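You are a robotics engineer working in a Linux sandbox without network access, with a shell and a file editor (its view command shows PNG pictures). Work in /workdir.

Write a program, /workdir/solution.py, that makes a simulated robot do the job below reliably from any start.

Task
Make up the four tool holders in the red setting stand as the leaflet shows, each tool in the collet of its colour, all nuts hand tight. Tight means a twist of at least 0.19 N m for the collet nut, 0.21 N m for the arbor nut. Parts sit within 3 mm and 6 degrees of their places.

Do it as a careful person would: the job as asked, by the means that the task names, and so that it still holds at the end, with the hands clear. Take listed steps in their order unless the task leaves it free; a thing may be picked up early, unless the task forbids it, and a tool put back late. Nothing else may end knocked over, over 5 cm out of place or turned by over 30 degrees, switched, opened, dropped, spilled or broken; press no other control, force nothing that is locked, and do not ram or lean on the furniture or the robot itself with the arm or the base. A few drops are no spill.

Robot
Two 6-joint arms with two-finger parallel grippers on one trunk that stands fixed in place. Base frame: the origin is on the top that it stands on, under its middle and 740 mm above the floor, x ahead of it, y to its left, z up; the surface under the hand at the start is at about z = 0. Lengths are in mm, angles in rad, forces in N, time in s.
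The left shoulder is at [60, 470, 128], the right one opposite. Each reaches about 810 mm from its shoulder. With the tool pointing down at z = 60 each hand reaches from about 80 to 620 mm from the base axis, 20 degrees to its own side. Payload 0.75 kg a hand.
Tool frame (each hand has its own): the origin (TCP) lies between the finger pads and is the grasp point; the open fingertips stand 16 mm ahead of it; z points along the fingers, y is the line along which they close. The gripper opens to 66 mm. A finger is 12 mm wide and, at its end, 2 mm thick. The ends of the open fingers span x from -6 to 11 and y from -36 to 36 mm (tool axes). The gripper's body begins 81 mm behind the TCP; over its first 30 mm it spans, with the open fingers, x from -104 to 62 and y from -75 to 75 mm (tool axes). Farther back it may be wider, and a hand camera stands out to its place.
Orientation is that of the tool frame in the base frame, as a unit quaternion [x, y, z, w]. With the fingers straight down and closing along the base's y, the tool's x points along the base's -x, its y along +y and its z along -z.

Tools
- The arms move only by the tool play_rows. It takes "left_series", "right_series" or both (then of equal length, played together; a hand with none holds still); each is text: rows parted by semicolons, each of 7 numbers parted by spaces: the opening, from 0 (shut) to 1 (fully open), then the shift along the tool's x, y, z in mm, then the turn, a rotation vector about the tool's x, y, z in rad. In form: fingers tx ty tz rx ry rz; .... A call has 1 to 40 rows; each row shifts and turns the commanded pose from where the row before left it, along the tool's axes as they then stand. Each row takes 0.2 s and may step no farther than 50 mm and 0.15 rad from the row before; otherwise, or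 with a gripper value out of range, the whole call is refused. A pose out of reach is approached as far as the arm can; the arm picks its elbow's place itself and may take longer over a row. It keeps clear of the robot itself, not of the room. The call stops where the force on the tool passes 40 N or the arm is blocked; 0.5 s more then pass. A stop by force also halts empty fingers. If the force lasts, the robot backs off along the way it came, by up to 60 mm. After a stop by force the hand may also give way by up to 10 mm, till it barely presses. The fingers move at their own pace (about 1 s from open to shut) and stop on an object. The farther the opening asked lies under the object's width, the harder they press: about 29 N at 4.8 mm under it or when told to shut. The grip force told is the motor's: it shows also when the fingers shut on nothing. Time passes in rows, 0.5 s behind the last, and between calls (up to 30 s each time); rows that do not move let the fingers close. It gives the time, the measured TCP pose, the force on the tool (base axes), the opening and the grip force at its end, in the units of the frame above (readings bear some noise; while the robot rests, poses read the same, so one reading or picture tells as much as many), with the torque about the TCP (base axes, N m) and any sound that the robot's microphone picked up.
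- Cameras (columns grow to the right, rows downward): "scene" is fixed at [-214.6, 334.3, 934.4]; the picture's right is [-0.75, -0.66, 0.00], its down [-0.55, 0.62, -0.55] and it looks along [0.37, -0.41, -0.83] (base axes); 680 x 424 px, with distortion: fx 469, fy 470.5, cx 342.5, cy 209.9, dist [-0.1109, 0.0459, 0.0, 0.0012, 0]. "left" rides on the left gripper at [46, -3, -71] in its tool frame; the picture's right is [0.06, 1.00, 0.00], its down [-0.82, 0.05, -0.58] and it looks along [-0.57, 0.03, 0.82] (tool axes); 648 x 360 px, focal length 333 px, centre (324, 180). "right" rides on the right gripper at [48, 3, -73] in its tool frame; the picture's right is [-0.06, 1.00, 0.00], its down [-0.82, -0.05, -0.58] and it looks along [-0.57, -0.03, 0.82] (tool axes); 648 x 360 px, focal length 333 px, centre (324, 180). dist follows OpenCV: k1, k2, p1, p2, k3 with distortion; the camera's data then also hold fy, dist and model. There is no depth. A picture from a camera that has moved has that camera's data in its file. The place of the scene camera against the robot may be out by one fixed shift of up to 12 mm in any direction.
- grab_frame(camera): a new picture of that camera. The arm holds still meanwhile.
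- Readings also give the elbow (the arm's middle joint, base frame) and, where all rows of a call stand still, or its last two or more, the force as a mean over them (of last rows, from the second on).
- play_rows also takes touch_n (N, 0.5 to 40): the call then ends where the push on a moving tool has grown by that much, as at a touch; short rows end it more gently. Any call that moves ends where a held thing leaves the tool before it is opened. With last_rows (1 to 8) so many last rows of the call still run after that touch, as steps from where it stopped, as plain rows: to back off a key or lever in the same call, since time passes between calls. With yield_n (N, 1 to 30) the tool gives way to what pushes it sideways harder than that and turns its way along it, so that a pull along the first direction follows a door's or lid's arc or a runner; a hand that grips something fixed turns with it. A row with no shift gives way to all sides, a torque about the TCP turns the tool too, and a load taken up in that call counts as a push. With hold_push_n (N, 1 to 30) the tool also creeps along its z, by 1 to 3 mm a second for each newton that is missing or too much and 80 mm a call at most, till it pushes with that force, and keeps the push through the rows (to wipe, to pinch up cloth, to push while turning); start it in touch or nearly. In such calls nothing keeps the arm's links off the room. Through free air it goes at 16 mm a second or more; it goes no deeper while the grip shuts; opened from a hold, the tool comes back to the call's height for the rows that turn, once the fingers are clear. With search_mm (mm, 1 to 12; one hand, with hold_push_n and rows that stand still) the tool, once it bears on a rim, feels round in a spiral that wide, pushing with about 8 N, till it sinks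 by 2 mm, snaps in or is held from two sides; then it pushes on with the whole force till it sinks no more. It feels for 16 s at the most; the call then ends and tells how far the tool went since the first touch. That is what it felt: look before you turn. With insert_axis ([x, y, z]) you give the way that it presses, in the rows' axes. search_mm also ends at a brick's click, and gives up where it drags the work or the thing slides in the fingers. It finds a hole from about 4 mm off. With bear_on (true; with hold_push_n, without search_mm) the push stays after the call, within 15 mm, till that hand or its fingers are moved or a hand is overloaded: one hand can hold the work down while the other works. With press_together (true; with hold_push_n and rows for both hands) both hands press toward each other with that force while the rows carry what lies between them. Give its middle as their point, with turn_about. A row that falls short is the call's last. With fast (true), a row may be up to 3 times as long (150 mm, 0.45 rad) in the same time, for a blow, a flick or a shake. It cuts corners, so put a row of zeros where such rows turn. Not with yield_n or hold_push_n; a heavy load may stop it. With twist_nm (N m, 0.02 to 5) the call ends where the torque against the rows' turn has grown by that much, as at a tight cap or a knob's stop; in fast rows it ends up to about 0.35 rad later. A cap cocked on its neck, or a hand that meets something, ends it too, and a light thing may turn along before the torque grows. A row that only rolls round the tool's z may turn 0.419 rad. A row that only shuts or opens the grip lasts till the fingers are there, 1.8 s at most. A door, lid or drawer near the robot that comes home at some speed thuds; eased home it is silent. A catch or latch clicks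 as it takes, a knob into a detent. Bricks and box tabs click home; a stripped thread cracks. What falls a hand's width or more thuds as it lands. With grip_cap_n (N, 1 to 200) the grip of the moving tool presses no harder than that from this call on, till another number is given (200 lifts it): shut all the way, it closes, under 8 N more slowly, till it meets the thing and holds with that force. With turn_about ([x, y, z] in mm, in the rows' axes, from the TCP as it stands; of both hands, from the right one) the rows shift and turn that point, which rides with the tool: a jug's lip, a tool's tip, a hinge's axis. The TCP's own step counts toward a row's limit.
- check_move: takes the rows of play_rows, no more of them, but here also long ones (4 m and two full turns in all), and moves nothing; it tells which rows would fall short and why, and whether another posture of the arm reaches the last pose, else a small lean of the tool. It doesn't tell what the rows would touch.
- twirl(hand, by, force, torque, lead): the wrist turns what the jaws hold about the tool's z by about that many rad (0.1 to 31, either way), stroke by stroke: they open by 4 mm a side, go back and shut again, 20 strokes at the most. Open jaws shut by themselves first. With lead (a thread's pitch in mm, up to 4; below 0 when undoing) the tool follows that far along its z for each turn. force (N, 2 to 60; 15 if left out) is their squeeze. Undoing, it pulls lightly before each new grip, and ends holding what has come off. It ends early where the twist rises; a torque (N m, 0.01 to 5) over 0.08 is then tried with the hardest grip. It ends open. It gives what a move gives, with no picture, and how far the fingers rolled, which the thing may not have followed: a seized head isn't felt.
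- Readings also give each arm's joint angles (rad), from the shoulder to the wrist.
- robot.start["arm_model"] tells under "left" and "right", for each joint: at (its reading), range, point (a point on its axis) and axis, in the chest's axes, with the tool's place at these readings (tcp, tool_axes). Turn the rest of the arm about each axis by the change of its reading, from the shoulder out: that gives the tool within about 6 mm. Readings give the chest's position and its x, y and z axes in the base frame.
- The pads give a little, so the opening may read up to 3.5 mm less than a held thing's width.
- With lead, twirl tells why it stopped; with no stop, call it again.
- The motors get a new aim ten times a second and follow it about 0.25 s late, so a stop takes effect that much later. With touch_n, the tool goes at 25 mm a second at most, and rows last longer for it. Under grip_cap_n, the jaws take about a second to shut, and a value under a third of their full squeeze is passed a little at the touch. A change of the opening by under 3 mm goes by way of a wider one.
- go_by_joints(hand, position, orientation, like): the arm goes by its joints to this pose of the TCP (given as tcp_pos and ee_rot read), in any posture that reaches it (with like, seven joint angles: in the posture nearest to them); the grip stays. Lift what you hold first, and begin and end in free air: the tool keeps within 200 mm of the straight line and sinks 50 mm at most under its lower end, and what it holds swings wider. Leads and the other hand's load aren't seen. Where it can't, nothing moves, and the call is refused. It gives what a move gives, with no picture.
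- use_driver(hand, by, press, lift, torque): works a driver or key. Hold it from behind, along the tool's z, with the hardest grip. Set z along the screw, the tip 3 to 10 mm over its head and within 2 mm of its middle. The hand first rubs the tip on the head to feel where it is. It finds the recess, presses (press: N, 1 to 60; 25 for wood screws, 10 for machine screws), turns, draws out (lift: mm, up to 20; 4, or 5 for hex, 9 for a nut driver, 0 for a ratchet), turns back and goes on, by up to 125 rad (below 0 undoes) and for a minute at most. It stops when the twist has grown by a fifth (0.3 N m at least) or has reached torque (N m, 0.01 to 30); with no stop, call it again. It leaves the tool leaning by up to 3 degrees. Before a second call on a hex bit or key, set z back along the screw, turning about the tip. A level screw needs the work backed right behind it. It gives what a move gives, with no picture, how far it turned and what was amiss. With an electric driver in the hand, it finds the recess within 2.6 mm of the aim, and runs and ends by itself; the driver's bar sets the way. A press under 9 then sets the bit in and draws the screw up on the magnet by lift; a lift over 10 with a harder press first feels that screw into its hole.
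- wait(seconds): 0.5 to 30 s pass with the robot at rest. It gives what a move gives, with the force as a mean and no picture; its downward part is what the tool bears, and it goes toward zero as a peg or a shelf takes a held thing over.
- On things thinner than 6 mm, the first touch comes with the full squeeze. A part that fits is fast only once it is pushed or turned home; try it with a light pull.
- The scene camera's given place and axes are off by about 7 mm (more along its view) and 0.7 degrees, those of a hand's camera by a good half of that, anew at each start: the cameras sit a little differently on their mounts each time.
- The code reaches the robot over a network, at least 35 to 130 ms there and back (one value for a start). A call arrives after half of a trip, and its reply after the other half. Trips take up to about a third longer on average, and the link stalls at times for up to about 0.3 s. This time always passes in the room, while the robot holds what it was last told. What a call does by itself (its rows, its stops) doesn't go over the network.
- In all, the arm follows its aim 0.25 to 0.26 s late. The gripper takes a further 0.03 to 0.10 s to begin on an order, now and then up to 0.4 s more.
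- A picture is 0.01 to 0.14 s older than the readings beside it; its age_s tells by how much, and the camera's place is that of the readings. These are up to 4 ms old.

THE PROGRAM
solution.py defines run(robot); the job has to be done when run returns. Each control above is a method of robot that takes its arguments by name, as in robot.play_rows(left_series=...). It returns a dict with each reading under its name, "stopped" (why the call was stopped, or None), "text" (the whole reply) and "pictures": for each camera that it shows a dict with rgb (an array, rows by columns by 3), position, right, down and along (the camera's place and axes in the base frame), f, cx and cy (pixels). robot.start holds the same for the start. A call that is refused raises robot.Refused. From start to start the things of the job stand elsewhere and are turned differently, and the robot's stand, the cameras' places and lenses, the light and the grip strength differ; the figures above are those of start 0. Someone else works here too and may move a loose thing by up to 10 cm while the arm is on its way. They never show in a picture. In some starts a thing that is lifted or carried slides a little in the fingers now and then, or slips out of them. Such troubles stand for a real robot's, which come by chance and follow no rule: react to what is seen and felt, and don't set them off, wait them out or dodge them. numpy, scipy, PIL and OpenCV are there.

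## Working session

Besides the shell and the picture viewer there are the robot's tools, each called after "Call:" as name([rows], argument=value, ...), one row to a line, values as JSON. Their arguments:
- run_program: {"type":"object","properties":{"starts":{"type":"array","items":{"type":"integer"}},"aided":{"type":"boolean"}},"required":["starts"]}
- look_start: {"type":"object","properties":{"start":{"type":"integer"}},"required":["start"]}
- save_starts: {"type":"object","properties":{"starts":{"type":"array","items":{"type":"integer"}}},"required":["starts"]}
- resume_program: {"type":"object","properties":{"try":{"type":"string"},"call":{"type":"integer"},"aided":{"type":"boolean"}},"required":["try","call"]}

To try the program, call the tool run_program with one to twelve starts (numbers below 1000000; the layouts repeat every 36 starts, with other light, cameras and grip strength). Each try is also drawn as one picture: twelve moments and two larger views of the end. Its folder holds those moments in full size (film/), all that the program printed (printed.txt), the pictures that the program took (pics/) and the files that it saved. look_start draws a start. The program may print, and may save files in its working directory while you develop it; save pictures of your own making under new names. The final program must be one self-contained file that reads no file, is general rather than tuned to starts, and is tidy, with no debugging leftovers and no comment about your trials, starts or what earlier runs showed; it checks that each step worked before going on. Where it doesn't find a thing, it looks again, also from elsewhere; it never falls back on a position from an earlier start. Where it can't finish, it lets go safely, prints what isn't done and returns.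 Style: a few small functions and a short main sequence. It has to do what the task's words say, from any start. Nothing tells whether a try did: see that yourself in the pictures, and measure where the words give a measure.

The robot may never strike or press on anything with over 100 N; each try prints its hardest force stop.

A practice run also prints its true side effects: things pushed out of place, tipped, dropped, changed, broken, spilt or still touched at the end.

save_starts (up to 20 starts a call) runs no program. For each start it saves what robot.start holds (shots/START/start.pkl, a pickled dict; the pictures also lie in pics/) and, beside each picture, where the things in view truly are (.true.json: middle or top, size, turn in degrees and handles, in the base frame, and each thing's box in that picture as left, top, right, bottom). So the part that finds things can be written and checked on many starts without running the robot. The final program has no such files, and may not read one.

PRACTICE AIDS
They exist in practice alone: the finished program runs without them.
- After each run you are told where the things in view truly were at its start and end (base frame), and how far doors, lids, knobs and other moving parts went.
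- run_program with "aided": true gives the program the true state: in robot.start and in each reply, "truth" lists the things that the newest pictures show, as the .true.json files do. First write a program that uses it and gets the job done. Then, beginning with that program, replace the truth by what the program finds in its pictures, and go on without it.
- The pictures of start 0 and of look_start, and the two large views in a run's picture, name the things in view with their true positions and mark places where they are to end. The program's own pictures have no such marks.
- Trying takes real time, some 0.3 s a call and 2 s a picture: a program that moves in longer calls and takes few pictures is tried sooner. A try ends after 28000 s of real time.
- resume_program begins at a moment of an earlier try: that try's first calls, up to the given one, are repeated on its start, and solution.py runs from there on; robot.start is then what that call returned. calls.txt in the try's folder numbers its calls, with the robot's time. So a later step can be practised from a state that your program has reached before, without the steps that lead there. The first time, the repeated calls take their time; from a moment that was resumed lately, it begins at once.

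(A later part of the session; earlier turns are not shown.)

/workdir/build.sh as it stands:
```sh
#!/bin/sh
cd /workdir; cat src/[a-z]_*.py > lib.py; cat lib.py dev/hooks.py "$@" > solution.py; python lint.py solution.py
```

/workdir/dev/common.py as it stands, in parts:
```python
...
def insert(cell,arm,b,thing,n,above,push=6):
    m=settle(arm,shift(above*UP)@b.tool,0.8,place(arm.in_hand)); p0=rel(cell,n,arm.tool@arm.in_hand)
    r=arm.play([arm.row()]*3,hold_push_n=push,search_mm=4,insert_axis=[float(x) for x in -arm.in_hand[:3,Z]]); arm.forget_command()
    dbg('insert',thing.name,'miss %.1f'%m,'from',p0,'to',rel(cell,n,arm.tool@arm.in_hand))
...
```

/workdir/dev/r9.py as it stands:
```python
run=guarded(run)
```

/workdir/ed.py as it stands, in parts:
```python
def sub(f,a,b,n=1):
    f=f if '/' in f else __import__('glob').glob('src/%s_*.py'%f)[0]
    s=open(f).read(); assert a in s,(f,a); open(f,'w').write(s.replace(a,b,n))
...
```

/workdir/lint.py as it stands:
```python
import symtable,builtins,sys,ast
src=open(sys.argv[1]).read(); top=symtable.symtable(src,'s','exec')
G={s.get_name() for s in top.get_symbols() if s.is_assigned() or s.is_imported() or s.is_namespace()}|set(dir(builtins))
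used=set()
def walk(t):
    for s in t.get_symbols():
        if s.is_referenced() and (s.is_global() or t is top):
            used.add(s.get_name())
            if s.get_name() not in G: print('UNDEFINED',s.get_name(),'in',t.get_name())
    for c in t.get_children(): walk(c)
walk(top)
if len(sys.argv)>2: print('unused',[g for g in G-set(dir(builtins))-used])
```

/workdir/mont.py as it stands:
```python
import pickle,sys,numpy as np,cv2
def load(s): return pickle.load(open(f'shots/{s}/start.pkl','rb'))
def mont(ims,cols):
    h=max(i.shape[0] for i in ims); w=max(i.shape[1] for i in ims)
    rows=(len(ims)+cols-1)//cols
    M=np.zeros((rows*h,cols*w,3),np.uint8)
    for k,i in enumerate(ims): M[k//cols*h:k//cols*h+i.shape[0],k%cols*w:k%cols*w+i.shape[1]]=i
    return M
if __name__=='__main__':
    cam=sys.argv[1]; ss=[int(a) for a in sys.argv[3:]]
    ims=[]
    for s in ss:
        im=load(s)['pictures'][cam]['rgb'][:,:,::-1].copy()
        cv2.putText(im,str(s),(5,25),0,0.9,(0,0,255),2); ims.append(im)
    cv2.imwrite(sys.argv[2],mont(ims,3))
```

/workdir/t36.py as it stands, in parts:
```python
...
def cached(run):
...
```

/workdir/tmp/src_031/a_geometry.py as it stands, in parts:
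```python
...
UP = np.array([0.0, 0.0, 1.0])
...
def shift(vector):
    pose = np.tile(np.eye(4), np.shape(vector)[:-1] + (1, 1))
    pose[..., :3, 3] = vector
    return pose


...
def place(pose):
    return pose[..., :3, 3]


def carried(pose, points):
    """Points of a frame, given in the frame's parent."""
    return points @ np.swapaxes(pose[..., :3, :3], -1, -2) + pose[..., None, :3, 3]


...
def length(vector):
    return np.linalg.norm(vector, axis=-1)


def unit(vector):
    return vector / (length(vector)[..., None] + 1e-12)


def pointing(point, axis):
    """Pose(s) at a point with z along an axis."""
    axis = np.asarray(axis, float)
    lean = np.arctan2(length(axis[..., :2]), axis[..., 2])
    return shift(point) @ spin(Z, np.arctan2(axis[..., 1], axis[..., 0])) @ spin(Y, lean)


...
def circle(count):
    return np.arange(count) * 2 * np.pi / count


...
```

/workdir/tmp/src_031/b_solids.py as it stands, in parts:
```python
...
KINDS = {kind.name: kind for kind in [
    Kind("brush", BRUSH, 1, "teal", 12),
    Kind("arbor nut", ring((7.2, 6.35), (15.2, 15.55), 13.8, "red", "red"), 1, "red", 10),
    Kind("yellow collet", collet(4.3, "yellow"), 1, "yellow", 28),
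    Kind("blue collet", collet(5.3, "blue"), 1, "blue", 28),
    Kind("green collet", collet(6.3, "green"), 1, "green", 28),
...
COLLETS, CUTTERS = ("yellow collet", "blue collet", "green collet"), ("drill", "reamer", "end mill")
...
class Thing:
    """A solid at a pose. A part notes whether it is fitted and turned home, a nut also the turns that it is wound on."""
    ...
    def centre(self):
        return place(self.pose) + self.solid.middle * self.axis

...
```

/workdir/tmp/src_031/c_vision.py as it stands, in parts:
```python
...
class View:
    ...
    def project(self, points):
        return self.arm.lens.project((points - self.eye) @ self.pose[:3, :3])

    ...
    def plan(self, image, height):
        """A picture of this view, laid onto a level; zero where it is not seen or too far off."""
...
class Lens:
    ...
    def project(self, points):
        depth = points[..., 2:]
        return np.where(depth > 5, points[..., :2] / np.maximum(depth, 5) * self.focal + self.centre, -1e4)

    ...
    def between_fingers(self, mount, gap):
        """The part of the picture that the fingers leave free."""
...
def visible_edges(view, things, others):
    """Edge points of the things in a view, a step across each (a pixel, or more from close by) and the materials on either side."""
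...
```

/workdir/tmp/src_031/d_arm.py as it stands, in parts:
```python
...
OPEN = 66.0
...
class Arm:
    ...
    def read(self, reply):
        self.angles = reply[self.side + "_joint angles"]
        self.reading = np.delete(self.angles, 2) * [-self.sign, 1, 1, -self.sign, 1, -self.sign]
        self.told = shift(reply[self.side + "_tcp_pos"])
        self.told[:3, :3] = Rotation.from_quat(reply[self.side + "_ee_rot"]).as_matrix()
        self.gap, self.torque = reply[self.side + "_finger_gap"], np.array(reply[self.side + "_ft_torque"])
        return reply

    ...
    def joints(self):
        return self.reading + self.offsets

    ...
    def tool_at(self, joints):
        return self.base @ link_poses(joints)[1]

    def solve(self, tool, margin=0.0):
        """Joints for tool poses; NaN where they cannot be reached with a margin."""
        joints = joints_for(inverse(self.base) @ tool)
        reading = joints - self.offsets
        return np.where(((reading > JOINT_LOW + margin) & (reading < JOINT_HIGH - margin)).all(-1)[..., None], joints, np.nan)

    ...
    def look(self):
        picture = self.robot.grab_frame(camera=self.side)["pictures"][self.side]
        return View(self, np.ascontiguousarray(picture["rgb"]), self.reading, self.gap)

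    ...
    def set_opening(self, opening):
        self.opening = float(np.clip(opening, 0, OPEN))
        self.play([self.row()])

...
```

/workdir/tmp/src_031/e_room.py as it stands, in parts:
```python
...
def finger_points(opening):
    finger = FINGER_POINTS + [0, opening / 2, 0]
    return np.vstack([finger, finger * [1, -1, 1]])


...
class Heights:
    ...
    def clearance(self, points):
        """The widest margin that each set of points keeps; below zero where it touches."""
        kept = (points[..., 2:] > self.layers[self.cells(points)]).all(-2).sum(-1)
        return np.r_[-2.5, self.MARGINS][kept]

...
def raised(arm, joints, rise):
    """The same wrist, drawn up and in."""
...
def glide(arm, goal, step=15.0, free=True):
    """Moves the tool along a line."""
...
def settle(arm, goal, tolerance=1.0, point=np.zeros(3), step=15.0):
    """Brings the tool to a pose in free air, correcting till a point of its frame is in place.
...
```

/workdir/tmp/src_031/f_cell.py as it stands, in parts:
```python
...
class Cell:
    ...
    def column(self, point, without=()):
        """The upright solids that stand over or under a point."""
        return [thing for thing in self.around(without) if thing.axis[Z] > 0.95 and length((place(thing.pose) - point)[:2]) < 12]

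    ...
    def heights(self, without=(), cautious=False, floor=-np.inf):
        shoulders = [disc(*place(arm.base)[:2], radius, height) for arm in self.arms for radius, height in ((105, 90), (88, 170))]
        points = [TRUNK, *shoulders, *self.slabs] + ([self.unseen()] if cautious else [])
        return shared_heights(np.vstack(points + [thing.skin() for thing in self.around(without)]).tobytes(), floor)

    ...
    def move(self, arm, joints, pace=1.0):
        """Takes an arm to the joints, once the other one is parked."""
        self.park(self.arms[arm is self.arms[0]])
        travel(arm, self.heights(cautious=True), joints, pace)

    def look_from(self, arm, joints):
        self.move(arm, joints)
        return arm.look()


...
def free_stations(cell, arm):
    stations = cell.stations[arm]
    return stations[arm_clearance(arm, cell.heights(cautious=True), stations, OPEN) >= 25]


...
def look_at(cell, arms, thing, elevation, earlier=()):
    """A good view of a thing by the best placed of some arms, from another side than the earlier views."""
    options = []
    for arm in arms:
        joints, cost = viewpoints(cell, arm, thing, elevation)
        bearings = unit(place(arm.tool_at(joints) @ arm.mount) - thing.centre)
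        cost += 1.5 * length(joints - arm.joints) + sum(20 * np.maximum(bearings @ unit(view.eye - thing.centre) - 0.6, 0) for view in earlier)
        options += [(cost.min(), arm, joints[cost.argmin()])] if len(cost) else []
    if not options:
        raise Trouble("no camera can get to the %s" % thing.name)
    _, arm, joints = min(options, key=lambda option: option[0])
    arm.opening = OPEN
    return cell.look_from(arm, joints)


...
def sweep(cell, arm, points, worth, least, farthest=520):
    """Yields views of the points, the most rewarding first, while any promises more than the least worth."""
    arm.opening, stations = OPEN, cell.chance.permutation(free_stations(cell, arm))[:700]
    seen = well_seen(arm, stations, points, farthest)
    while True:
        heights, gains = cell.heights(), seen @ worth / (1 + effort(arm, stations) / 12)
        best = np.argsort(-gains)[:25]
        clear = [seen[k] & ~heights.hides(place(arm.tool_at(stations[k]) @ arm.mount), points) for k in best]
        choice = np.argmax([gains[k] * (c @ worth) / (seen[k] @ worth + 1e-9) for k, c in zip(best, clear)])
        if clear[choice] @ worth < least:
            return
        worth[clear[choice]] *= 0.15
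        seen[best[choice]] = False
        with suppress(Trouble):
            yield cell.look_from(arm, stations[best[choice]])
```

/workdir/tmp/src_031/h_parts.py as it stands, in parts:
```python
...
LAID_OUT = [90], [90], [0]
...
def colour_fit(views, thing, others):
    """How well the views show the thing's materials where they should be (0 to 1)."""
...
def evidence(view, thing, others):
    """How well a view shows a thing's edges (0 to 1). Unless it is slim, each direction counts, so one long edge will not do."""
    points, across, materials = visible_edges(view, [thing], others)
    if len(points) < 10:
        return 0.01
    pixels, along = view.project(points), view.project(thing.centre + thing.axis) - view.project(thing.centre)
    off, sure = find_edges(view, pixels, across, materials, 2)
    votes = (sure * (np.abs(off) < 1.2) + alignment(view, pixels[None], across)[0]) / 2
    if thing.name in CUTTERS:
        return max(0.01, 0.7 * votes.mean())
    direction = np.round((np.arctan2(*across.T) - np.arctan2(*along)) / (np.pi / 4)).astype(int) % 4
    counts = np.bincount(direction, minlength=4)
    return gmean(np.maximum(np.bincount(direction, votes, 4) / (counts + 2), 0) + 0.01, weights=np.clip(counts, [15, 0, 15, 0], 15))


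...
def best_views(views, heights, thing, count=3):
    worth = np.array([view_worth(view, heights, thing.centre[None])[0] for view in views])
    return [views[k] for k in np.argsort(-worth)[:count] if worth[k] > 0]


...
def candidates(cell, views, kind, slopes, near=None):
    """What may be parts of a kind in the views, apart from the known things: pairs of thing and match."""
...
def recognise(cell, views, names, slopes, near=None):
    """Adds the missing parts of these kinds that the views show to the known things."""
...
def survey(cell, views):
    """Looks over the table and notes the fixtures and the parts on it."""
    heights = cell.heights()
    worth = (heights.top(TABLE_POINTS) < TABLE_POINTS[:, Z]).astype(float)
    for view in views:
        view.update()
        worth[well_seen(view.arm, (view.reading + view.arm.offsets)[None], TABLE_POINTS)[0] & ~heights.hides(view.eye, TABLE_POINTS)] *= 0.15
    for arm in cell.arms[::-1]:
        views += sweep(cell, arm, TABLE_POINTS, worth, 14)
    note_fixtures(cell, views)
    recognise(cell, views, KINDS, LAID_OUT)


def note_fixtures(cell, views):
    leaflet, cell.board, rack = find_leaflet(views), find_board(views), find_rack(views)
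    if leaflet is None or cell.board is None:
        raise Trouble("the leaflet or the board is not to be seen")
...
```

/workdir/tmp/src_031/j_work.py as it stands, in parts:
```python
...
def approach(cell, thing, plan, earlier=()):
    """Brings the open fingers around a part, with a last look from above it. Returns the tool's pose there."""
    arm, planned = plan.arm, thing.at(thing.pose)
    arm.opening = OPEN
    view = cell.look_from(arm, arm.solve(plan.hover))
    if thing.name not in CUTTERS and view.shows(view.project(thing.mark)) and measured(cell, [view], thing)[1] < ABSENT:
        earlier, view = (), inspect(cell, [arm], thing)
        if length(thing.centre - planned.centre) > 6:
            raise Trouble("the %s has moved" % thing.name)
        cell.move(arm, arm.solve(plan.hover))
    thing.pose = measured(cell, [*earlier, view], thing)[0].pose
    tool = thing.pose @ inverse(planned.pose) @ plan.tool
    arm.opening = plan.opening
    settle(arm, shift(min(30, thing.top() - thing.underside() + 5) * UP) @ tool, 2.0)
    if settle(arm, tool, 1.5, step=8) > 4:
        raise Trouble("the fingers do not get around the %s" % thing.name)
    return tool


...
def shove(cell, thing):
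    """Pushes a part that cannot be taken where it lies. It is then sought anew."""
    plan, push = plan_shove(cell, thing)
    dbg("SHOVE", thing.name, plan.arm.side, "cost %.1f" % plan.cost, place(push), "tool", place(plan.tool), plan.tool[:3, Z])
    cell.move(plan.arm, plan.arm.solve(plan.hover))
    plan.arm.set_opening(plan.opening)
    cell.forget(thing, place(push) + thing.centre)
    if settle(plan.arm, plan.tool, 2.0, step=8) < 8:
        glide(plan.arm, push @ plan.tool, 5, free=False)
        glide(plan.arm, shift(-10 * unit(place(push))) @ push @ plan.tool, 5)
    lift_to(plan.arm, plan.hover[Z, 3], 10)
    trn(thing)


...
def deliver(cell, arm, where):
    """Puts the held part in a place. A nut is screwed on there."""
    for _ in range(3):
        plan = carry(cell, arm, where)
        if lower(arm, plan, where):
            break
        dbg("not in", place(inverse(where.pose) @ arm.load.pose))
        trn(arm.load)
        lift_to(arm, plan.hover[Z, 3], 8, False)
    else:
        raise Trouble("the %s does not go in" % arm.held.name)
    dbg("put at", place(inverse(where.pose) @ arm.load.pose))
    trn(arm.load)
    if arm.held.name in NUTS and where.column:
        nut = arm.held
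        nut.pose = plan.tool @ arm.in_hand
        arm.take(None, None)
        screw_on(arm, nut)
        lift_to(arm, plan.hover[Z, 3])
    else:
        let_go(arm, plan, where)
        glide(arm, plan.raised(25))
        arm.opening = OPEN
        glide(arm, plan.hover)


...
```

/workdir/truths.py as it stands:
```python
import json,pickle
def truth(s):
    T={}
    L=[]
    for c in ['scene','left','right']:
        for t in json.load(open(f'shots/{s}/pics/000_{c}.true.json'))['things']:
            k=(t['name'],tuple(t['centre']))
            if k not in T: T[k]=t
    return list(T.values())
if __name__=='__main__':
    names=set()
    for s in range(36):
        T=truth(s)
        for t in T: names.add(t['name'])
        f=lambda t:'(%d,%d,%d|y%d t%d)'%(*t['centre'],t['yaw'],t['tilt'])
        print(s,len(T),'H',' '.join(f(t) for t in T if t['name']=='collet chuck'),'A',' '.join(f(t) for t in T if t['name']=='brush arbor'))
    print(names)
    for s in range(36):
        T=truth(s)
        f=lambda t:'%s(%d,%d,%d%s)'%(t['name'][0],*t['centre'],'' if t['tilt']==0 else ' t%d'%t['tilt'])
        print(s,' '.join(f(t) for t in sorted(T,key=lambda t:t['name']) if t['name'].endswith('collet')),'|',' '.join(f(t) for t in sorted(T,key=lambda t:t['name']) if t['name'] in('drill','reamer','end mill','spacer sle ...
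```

```bash
cd /workdir && grep -n "def overlap" -A14 src/*.py | cut -c1-170; cat off.py | head -60; cat > t96.py <<'EOF'
from t36 import *
from mont import mont
run='031_start51'; cell,sv,views=cached(run)
so=KINDS['end mill'].solid
ax=unit(np.array([0.4,0.34,0.85])); t=Thing('end mill',so,pointing(np.array([200.95,-599.28,62.88]),ax)@shift(-so.middle*UP))
g=Thing('green collet',KINDS['green collet'].solid,shift([186.56,-613.45,0]))
ims=[]
for v in views[43:45]:
    im=v.rgb[...,::-1].copy()
    pts,_,_=visible_edges(v,[t],[g])
    for p in v.project(pts): cv2.circle(im,tuple(int(x) for x in p),1,(0,0,255),-1)
    ims.append(im); print(evidence(v,t,[g]),colour_fit([v],t,[g]))
cv2.imwrite('tmp/a.png',mont(ims,2))
EOF
python t96.py
```

```text
src/b_solids.py:215:def overlap(thing, others):
src/b_solids.py-216-    """Whether a thing takes up room that another one has."""
src/b_solids.py-217-    for other in others:
src/b_solids.py-218-        if length(other.centre - thing.centre) < thing.solid.bound + other.solid.bound:
src/b_solids.py-219-            between = inverse(other.pose) @ thing.pose
src/b_solids.py-220-            inside = other.solid.holds(carried(between, thing.solid.skin)), thing.solid.holds(carried(inverse(between), other.solid.skin))
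src/b_solids.py-221-            alike = other.solid is thing.solid or other.name in HOLDERS and thing.name in HOLDERS
src/b_solids.py-222-            if max(map(np.mean, inside)) > 0.08 or alike and length(other.centre - thing.centre) < max(15, 1.2 * thing.solid.radius):
src/b_solids.py-223-                return True
src/b_solids.py-224-    return False
src/b_solids.py-225-
src/b_solids.py-226-
src/b_solids.py-227-def first_hits(things, eye, rays):
src/b_solids.py-228-    """For each ray: distance, number of the thing (-1 for none), stretch and material of the first surface."""
src/b_solids.py-229-    reach = np.full(len(rays), np.inf)
import pickle,glob,re,os,time
from lib import *
from mont import load,mont
from truths import truth
np.set_printoptions(suppress=True,precision=2,linewidth=200)
def open_run(run):
    s=int(run.split('start')[1]); d='runs/'+run
    class R: start=load(s%36)
    cell=Cell(R); err,st,sg,greys=pickle.load(open(d+'/cal.pkl','rb')); views=[]; cell.set_stand(st)
    arms={a.side:a for a in cell.arms}
    P=[pickle.load(open(f,'rb')) for f in sorted(glob.glob(d+'/v/*.pkl'))]
    for p in P: a=arms[p['side']]; a.built_mount,a.built_shoulder=p['built_mount'],p['shoulder']
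    for a,e,g in zip(cell.arms,err,greys): a.set_errors(e); a.lens.grey=g
    cell.sightings=[(arms[x[0]],)+tuple(x[1:]) for x in sg]
    for i,p in enumerate(P):
        v=View(arms[p['side']],cv2.imread(d+'/v/%03d.png'%i)[...,::-1].copy(),p['reading'],p['gap']); v.n=i; v.info=p; views.append(v)
    return cell,views
NM={'collet chuck':'chuck','brush arbor':'arbor','spacer sleeve':'spacer','deburring brush':'brush','brush washer':'washer'}
def true_thing(t):
    so=KINDS[NM.get(t['name'],t['name'])].solid; a,b=np.radians([t['yaw'],t['tilt']]); ax=np.array([np.cos(a)*np.sin(b),np.sin(a)*np.sin(b),np.cos(b)])
    return Thing(NM.get(t['name'],t['name']),so,pointing(np.array(t['centre'])-so.middle*ax,ax))
def true_things(s): return [true_thing(t) for t in truth(s) if NM.get(t['name'],t['name']) in KINDS]
def draw(view,things,others=(),im=None,col=(0,255,0)):
    im=view.rgb[...,::-1].copy() if im is None else im
    for t in things:
        p,_,_=visible_edges(view,[t],[o for o in others if o is not t])
        for u in view.project(p): im[int(round(u[1])),int(round(u[0]))]=col
    return im
def crop(view,im,thing,size=200,R=None):
    c=view.project(thing.centre); r=(R or thing.solid.bound*1.25)*332.6/length(thing.centre-view.eye); k=size/2/r
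    return cv2.warpAffine(im,np.array([[k,0,size/2-k*c[0]],[0,k,size/2-k*c[1]]]),(size,size),flags=cv2.INTER_CUBIC)
0.3493382930803718 1.0
0.026227126779319182 0.0
```

View /workdir/tmp/a.png

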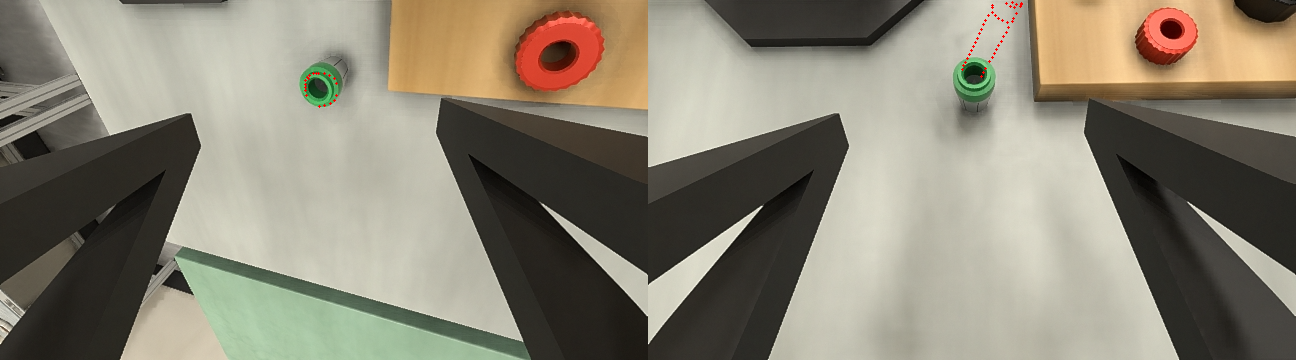

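```bash
cd /workdir && for d in runs/030_* runs/031_*; do echo "$d $(grep -B1 CHECKPOINT $d/log.txt | head -1 | cut -d']' -f2-) | $(sed -n '1,/CHECKPOINT/p' $d/log.txt | grep -E 'found (drill|reamer|end mill)' | sed 's/.*found //; s/\[.*//' | tr '\n' ' ')"; done; cat > t97.py <<'EOF'
from t36 import *
for run in sys.argv[1:]:
    cell,sv,views=cached(run)
    for name in CUTTERS:
        F=candidates(cell,sv,KINDS[name],LAID_OUT)
        print(run,name,[(round(m,2),t.centre.round()) for t,m in F[:3]])
    h=cell.heights()
    for so in cell.sockets:
        p=place(so.pose)+50*UP
        print('   socket',p.round(),[(v.n,round(length(v.eye-p)),round(np.degrees(np.arcsin(unit(v.eye-p)[Z])))) for v in best_views(sv,h,Thing('x',KINDS['drill'].solid,so.pose),4)])
EOF
python t97.py 031_start51
```

```text
runs/030_start40  ['reamer'] | end mill 0.43  drill 0.37  
runs/030_start43  ['chuck'] | end mill 0.44  drill 0.38  reamer 0.33  
runs/030_start44  [] | end mill 0.45  reamer 0.45  drill 0.43  
runs/030_start45  [] | end mill 0.46  drill 0.43  reamer 0.31  
runs/030_start46  [] | reamer 0.42  end mill 0.41  drill 0.40  
runs/030_start47  [] | reamer 0.47  end mill 0.45  drill 0.41  
runs/030_start48  ['reamer', 'end mill'] | drill 0.29  
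runs/030_start61  ['yellow collet', 'reamer'] | end mill 0.40  drill 0.39  
runs/030_start64  ['green collet'] | end mill 0.39  drill 0.30  reamer 0.30  
runs/030_start67  ['arbor'] | end mill 0.47  reamer 0.46  drill 0.29  
runs/031_start49  [] | reamer 0.41  end mill 0.40  drill 0.36  
runs/031_start50  [] | end mill 0.44  drill 0.34  reamer 0.29  
runs/031_start51  ['reamer', 'end mill'] | drill 0.39  
runs/031_start52  ['end mill', 'drill'] | reamer 0.22  
runs/031_start53  [] | reamer 0.43  end mill 0.37  drill 0.30  
runs/031_start54  ['reamer'] | end mill 0.41  drill 0.36  
runs/031_start55  [] | end mill 0.40  drill 0.37  reamer 0.28  
runs/031_start56  [] | reamer 0.52  drill 0.44  end mill 0.42  
runs/031_start57  [] | reamer 0.43  end mill 0.42  drill 0.37  
runs/031_start58  ['reamer'] | end mill 0.44  drill 0.37  
031_start51 drill [(np.float64(0.39), array([ 464., -563.,   55.])), (np.float64(0.08), array([ 408., -327.,   31.])), (np.float64(0.07), array([ 412., -308.,   31.]))]
031_start51 reamer [(np.float64(0.1), array([ 392., -236.,   34.])), (np.float64(0.06), array([ 409., -240.,   34.])), (np.float64(0.0), array([ 464., -491.,   58.]))]
031_start51 end mill [(np.float64(0.17), array([ 187., -612.,   26.])), (np.float64(0.0), array([ 464., -490.,   49.])), (np.float64(0.0), array([ 466., -567.,   49.]))]
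   socket [ 464. -564.   58.] [(28, 358, 60), (21, 395, 69)]
   socket [ 464. -492.   58.] [(23, 372, 81), (21, 376, 79)]
   socket [ 464. -420.   58.] [(5, 630, 23)]
```

```bash
cd /workdir && cat > tmp/e84.py <<'EOF'
import sys; sys.path.insert(0,'.')
from ed import *
sub('h','''        return max(0.01, 0.7 * votes.mean())''','''        return max(0.01, votes.mean() * min(0.7, 2 * length(np.cross(thing.axis, unit(view.eye - thing.centre)))))''')
sub('h','''    recognise(cell, views, KINDS, LAID_OUT)
''','''    recognise(cell, views, KINDS, LAID_OUT)
    for hole in cell.sockets:
        if cell.column(hole.centre) == [hole]:
            with suppress(Trouble):
                recognise(cell, [look_at(cell, cell.arms, Thing("drill", KINDS["drill"].solid, hole.pose), 0.7)], CUTTERS, LAID_OUT)
''')
sub('f','''    def look_from(self, arm, joints):
        self.move(arm, joints)
        return arm.look()
''','''    def room_to_open(self, arm, joints):
        return self.heights().clearance(carried(arm.tool_at(joints[None]), finger_points(OPEN)))[0] >= 5

    def look_from(self, arm, joints, narrow=OPEN):
        """A view from the joints. The fingers open wide for it, but only where they have room."""
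        opening = OPEN if self.room_to_open(arm, joints) else narrow
        arm.opening = opening if self.room_to_open(arm, arm.joints) else min(arm.opening, opening)
        self.move(arm, joints)
        if arm.opening != opening:
            arm.set_opening(opening)
        return arm.look()
''')
sub('f','''    arm.opening = OPEN
    return cell.look_from(arm, joints)''','''    return cell.look_from(arm, joints)''')
sub('g','''    arm.opening, stations = OPEN, cell.chance.permutation(free_stations(cell, arm))[:700]''','''    stations = cell.chance.permutation(free_stations(cell, arm))[:700]''')
sub('j','''    arm.opening = OPEN
    view = cell.look_from(arm, arm.solve(plan.hover))
''','''    view = cell.look_from(arm, arm.solve(plan.hover), plan.opening)
''')
sub('j','''        cell.move(arm, arm.solve(plan.hover))
    thing.pose = measured''','''        arm.opening = plan.opening
        cell.move(arm, arm.solve(plan.hover))
    thing.pose = measured''')
sub('j','''    arm.opening = plan.opening
    settle(arm, shift(min(30''','''    arm.set_opening(plan.opening)
    settle(arm, shift(min(30''')
sub('j','''    cell.move(plan.arm, plan.arm.solve(plan.hover))
    plan.arm.set_opening(plan.opening)
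''','''    plan.arm.set_opening(plan.opening)
    cell.move(plan.arm, plan.arm.solve(plan.hover))
''')
sub('j','''        glide(arm, plan.raised(25))
        arm.opening = OPEN
        glide(arm, plan.hover)''','''        glide(arm, plan.raised(25))
        glide(arm, plan.hover)''')
EOF
python tmp/e84.py; grep -n "def recover" -A22 src/j_work.py | head -5; sed -n '/^class Lens/,/^class View/p' src/c_vision.py; sed -n '/^class View/,/^def /p' src/c_vision.py
```

```text
425:def recover(cell, arm):
426-    """Frees a hand after a mishap and lifts it clear."""
427-    arm.play([arm.row()] * 2)
428-    for way_down in (set_down, lay_down):
429-        if arm.held is not None and arm.holds():
class Lens:
    def __init__(self, picture):
        self.focal = picture["f"]
        self.centre = np.array([picture["cx"], picture["cy"]]) - 0.5
        self.grey = np.full(3, 170.0)

    def project(self, points):
        depth = points[..., 2:]
        return np.where(depth > 5, points[..., :2] / np.maximum(depth, 5) * self.focal + self.centre, -1e4)

    def rays(self, pixels):
        flat = (pixels - self.centre) / self.focal
        return unit(np.concatenate([flat, np.ones_like(flat[..., :1])], -1))

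    def finger_corners(self, mount, gap, side):
        return self.project(carried(inverse(mount), (FINGER_OUTLINE + [0, gap / 2, 0]) * [1, side, 1]))

    def between_fingers(self, mount, gap):
        """The part of the picture that the fingers leave free."""
        free = np.zeros((HEIGHT, WIDTH), np.uint8)
        free[3:-3, 3:-3] = 1
        for side in (-1, 1):
            outer, upper, lower, inner = self.finger_corners(mount, gap, side)
            wedge = np.array([upper + 900 * unit(outer - upper), upper, lower, lower + 900 * unit(inner - lower)], np.int32)
            cv2.fillPoly(free, [wedge], 0)
            cv2.polylines(free, [wedge], True, 0, 9)
        return free.astype(bool)

    def balance(self, views):
        """Takes the table's grey as the measure of colour and brightness."""
        colours = np.vstack([view.rgb[::4, ::4][view.free[::4, ::4]] for view in views]).astype(float)
        plain = colours[(np.ptp(colours, axis=1) < 0.25 * colours.max(1)) & (colours.max(1) > 70)]
        self.grey = np.median(plain, axis=0)


def visible_edges(view, things, others):
    """Edge points of the things in a view, a step across each (a pixel, or more from close by) and the materials on either side."""
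    points, tangents, stretches, owners = [], [], [], []
    for number, thing in enumerate(things):
        eye = carried(inverse(thing.pose), view.eye[None])[0]
        p, t, s = thing.solid.edges(eye, 4 * max(110, length(thing.centre - view.eye)) / view.arm.lens.focal)
        points.append(carried(thing.pose, p))
        tangents.append(t @ thing.pose[:3, :3].T)
        stretches.append(s)
        owners.append(np.full(len(p), number))
    points, tangents, stretches, owners = map(np.concatenate, (points, tangents, stretches, owners))
    pixels = view.project(points)
    across = unit(view.project(points + 0.1 * tangents) - pixels)[:, ::-1] * [1, -1]
    across *= np.maximum(1, 110 / length(points - view.eye))[:, None]
    shown = view.shows(pixels)
    points, stretches, owners, pixels, across = (a[shown] for a in (points, stretches, owners, pixels, across))
    beside = pixels + np.array([-2.2, -0.3, 0.3, 2.2])[:, None, None] * across
    _, which, stretch, material = (a.reshape(4, -1) for a in first_hits(things + others, view.eye, view.rays(beside).reshape(-1, 3)))
    face = which * 100 + stretch
    borders = ((which[1:3] == owners) & (stretch[1:3, :, None] == stretches).any(2)).any(0) & (face[1] != face[2])
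    outline = (which[1] != which[2]) | (material[1] != material[2])
    wide = (face[0] == face[1]) & (face[2] == face[3])
    keep = borders & (wide | outline & (material[0] == material[1]) & (material[2] == material[3]))
    return points[keep], across[keep], material[[0, 3]].T[keep]


def find_edges(view, pixels, across, materials, window):
    """Seeks the picture's edge across each expected one: how far off it lies (pixels) and how sure it is (0 to 1)."""
    steps = np.arange(-window - 2.5, window + 2.6, 0.5)
    line = pixels[:, None] + steps[:, None] * across[:, None]
    along = across[:, None, ::-1] * [1, -1]
    colours = sum(sample(view.rgb, line + k * along).astype(np.float32) for k in (-1, 0, 1)) / 3
    slope = length(colours[:, 2:] - colours[:, :-2]) / view.arm.lens.grey.mean()
    before, peak, after = slope[:, 2:-4], slope[:, 3:-3], slope[:, 4:-2]
    hsv = view.hsv(colours)
    first, second = likeness(hsv, materials[:, :1]), likeness(hsv, materials[:, 1:])
    distinct = (materials > NAMES.index("steel")) & (materials[:, :1] != materials[:, 1:])
    sure = peak ** 2 / (peak ** 2 + 0.08 ** 2) * (peak >= before) * (peak >= after) * view.shows(line[:, 4:-4])
    sure *= first[:, :-8] * second[:, 8:] * (1 - 0.7 * distinct[:, :1] * first[:, 8:]) * (1 - 0.7 * distinct[:, 1:] * second[:, :-8])
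    best = np.arange(len(pixels)), (sure * peak ** 0.3 * np.exp(-0.5 * (steps[4:-4] / window) ** 2)).argmax(1)
    fine = 0.25 * (after - before)[best] / np.maximum(2 * peak - before - after, 1e-6)[best]
    return steps[4:-4][best[1]] + np.clip(fine, -0.25, 0.25), sure[best]


def edge_equations(view, pose, points, across):
    """Pixel positions of points fixed to a pose, and how these move across their edges with the pose's twist."""
    seen = carried(inverse(view.pose) @ pose, points)
    pixels = view.arm.lens.project(seen)
    pull = np.c_[across, -(across * seen[:, :2]).sum(1) / seen[:, 2]] * view.arm.lens.focal / seen[:, 2:]
    pull = pull @ view.pose[:3, :3].T @ pose[:3, :3]
    return pixels, np.c_[np.cross(points, pull), pull]


def fit_edges(views, things, others, pose, doubt, windows):
    """Moves things, as one body with the given pose, onto their edges in the views.

    The doubt is the covariance of the pose's twist. Returns the new pose, the information that the pictures give
    on it and the share of the expected edges that was found.
    """
    guess, prior = pose, np.linalg.inv(doubt)
    information, share = np.zeros((6, 6)), 0.0
    for window in windows:
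        moved = [thing.at(pose @ inverse(guess) @ thing.pose) for thing in things]
        found = []
        for view in views:
            points, across, materials = visible_edges(view, moved, others)
            if len(points):
                pixels = view.project(points)
                off, sure = find_edges(view, pixels, across, materials, window)
                found.append((view, carried(inverse(pose), points), across / length(across)[:, None] ** 2, pixels + off[:, None] * across, sure))
        if sum(len(entry[1]) for entry in found) < 10:
            return guess, np.zeros((6, 6)), 0.0
        for step in range(4):
            misses, slopes = [], []
            for view, points, across, goal, _ in found:
                pixels, slope = edge_equations(view, pose, points, across)
                misses.append(((goal - pixels) * across).sum(1))
                slopes.append(slope)
            miss, slope, sure = np.concatenate(misses), np.vstack(slopes), np.concatenate([entry[4] for entry in found])
            scale = max(0.5, window / (1 + 1.5 * step))
            weight = sure / (1 + (miss / scale) ** 2) ** 2 / (1 + scale) ** 2
            information = slope.T @ (slope * weight[:, None])
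            pull = slope.T @ (weight * miss) - prior @ to_twist(inverse(guess) @ pose)
            pose = pose @ from_twist(np.linalg.solve(information + prior, pull))
        share = np.mean(sure * (np.abs(miss) < 1.2))
    return pose, information, share


def doubt_of(turn, move):
    """Covariance of a twist from the standard errors of its turn and its shift."""
    return np.diag(np.r_[np.broadcast_to(turn, 3), np.broadcast_to(move, 3)].astype(float) ** 2)


class View:
    """A hand camera's picture. Its pose follows the arm's calibration."""

    def __init__(self, arm, rgb, reading, gap):
        self.arm, self.rgb, self.reading, self.gap = arm, rgb, reading, gap
        self.update()

    def update(self):
        self.tool = self.arm.tool_at(self.reading + self.arm.offsets)
        self.pose = self.tool @ self.arm.mount
        self.eye = place(self.pose)
        self.free = self.arm.lens.between_fingers(self.arm.mount, self.gap)

    def project(self, points):
        return self.arm.lens.project((points - self.eye) @ self.pose[:3, :3])

    def rays(self, pixels):
        return self.arm.lens.rays(pixels) @ self.pose[:3, :3].T

    def on_level(self, pixels, height):
        rays = self.rays(pixels)
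        return self.eye + rays * ((height - self.eye[Z]) / np.minimum(rays[..., 2:], -0.01))

    def shows(self, pixels):
        return lookup(self.free, pixels)

    def hsv(self, colours):
        return cv2.cvtColor((colours / self.arm.lens.grey).astype(np.float32), cv2.COLOR_RGB2HSV)

    def mask(self, material):
        return likeness(self.hsv(self.rgb), NAMES.index(material))

    @cached_property
    def grain(self):
        """For each pixel the direction across the edges near it, as a doubled angle."""
        image = np.sqrt(cv2.GaussianBlur(self.rgb, (0, 0), 0.7) / self.arm.lens.grey).astype(np.float32)
        dx, dy = cv2.Sobel(image, -1, 1, 0, scale=1 / 8), cv2.Sobel(image, -1, 0, 1, scale=1 / 8)
        energy = (dx * dx + dy * dy).sum(2, keepdims=True) + 0.03 ** 2
        return self.softened(np.dstack([(dx * dx - dy * dy).sum(2), 2 * (dx * dy).sum(2)]) / energy)

    def softened(self, image):
        return np.atleast_3d(cv2.GaussianBlur(image.astype(np.float32), (0, 0), 1.2)) * self.free[..., None]

    def plan(self, image, height):
        """A picture of this view, laid onto a level; zero where it is not seen or too far off."""
        lens = self.arm.lens
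        level = np.array([[0, PLAN_CELL, PLAN_CORNER[X]], [PLAN_CELL, 0, PLAN_CORNER[Y]], [0, 0, height], [0, 0, 1]])
        onto = np.array([[lens.focal, 0, lens.centre[0]], [0, lens.focal, lens.centre[1]], [0, 0, 1]]) @ inverse(self.pose)[:3] @ level
        plan = cv2.warpPerspective(image.astype(np.float32), onto, PLAN_SHAPE[::-1], flags=cv2.INTER_LINEAR | cv2.WARP_INVERSE_MAP)
        rows, columns = np.ogrid[:PLAN_SHAPE[0], :PLAN_SHAPE[1]]
        below = (self.eye[:2] - PLAN_CORNER) / PLAN_CELL
        near = (rows - below[X]) ** 2 + (columns - below[Y]) ** 2 < (1.6 * (self.eye[Z] - height) / PLAN_CELL) ** 2
        return plan * (near & (onto[2, 0] * columns + onto[2, 1] * rows + onto[2, 2] > 0))


def lookup(mask, pixels):Traceback (most recent call last):
  File "/workdir/tmp/e84.py", line 28, in <module>
    sub('g','''    arm.opening, stations = OPEN, cell.chance.permutation(free_stations(cell, arm))[:700]''','''    stations = cell.chance.permutation(free_stations(cell, arm))[:700]''')
    ~~~^^^^^^^^^^^^^^^^^^^^^^^^^^^^^^^^^^^^^^^^^^^^^^^^^^^^^^^^^^^^^^^^^^^^^^^^^^^^^^^^^^^^^^^^^^^^^^^^^^^^^^^^^^^^^^^^^^^^^^^^^^^^^^^^^^^^^^^^^^^^^^^^^^^^^^^^^^^^^^^^^^^^^^^^^^^^^^^^^^
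  File "/workdir/ed.py", line 3, in sub
    s=open(f).read(); assert a in s,(f,a); open(f,'w').write(s.replace(a,b,n))
                             ^^^^^^
AssertionError: ('src/g_find.py', '    arm.opening, stations = OPEN, cell.chance.permutation(free_stations(cell, arm))[:700]')
```

```bash
cd /workdir && python - <<'EOF'
s=open('tmp/e84.py').read()
i=s.index("sub('g',")
open('tmp/e85.py','w').write("import sys; sys.path.insert(0,'.')\nfrom ed import *\n"+s[i:].replace("sub('g',","sub('f',")+"""
sub('f','between_fingers(arm.mount, arm.gap)','between_fingers(arm.mount, OPEN)')
""")
EOF
grep -ln "def sweep" src/*; python tmp/e85.py; ./build.sh dev/r9.py; python t97.py 031_start51 031_start52 031_start53 2>&1 | grep -v socket | cut -c1-200
```

```text
src/f_cell.py
UNDEFINED self in top
UNDEFINED self in top
UNDEFINED points in top
031_start51 drill [(np.float64(0.38), array([ 464., -563.,   55.])), (np.float64(0.07), array([ 408., -327.,   31.])), (np.float64(0.06), array([ 412., -308.,   31.]))]
031_start51 reamer [(np.float64(0.1), array([ 392., -236.,   34.])), (np.float64(0.06), array([ 409., -240.,   34.])), (np.float64(0.0), array([ 464., -491.,   58.]))]
031_start51 end mill [(np.float64(0.17), array([ 187., -612.,   26.])), (np.float64(0.0), array([ 464., -490.,   49.])), (np.float64(0.0), array([ 466., -567.,   49.]))]
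031_start52 drill [(np.float64(0.1), array([ 463., -496.,   55.])), (np.float64(0.06), array([ 203., -244.,   32.])), (np.float64(0.0), array([ 444., -351.,   55.]))]
031_start52 reamer [(np.float64(0.18), array([ 445., -350.,   58.])), (np.float64(0.06), array([  88., -288.,   34.])), (np.float64(0.0), array([ 455., -423.,   58.]))]
031_start52 end mill [(np.float64(0.09), array([ 412., -114.,   26.])), (np.float64(0.0), array([ 454., -424.,   49.])), (np.float64(0.0), array([ 444., -351.,   49.]))]
031_start53 drill [(np.float64(0.17), array([ 432., -486.,   56.])), (np.float64(0.03), array([ 351., -612.,   31.])), (np.float64(0.03), array([ 429., -414.,   55.]))]
031_start53 reamer [(np.float64(0.43), array([ 432., -342.,   58.])), (np.float64(0.04), array([ 192., -584.,   34.])), (np.float64(0.0), array([ 431., -413.,   58.]))]
031_start53 end mill [(np.float64(0.33), array([ 432., -412.,   49.])), (np.float64(0.12), array([ 420., -119.,   25.])), (np.float64(0.0), array([ 426., -487.,   50.]))]
```

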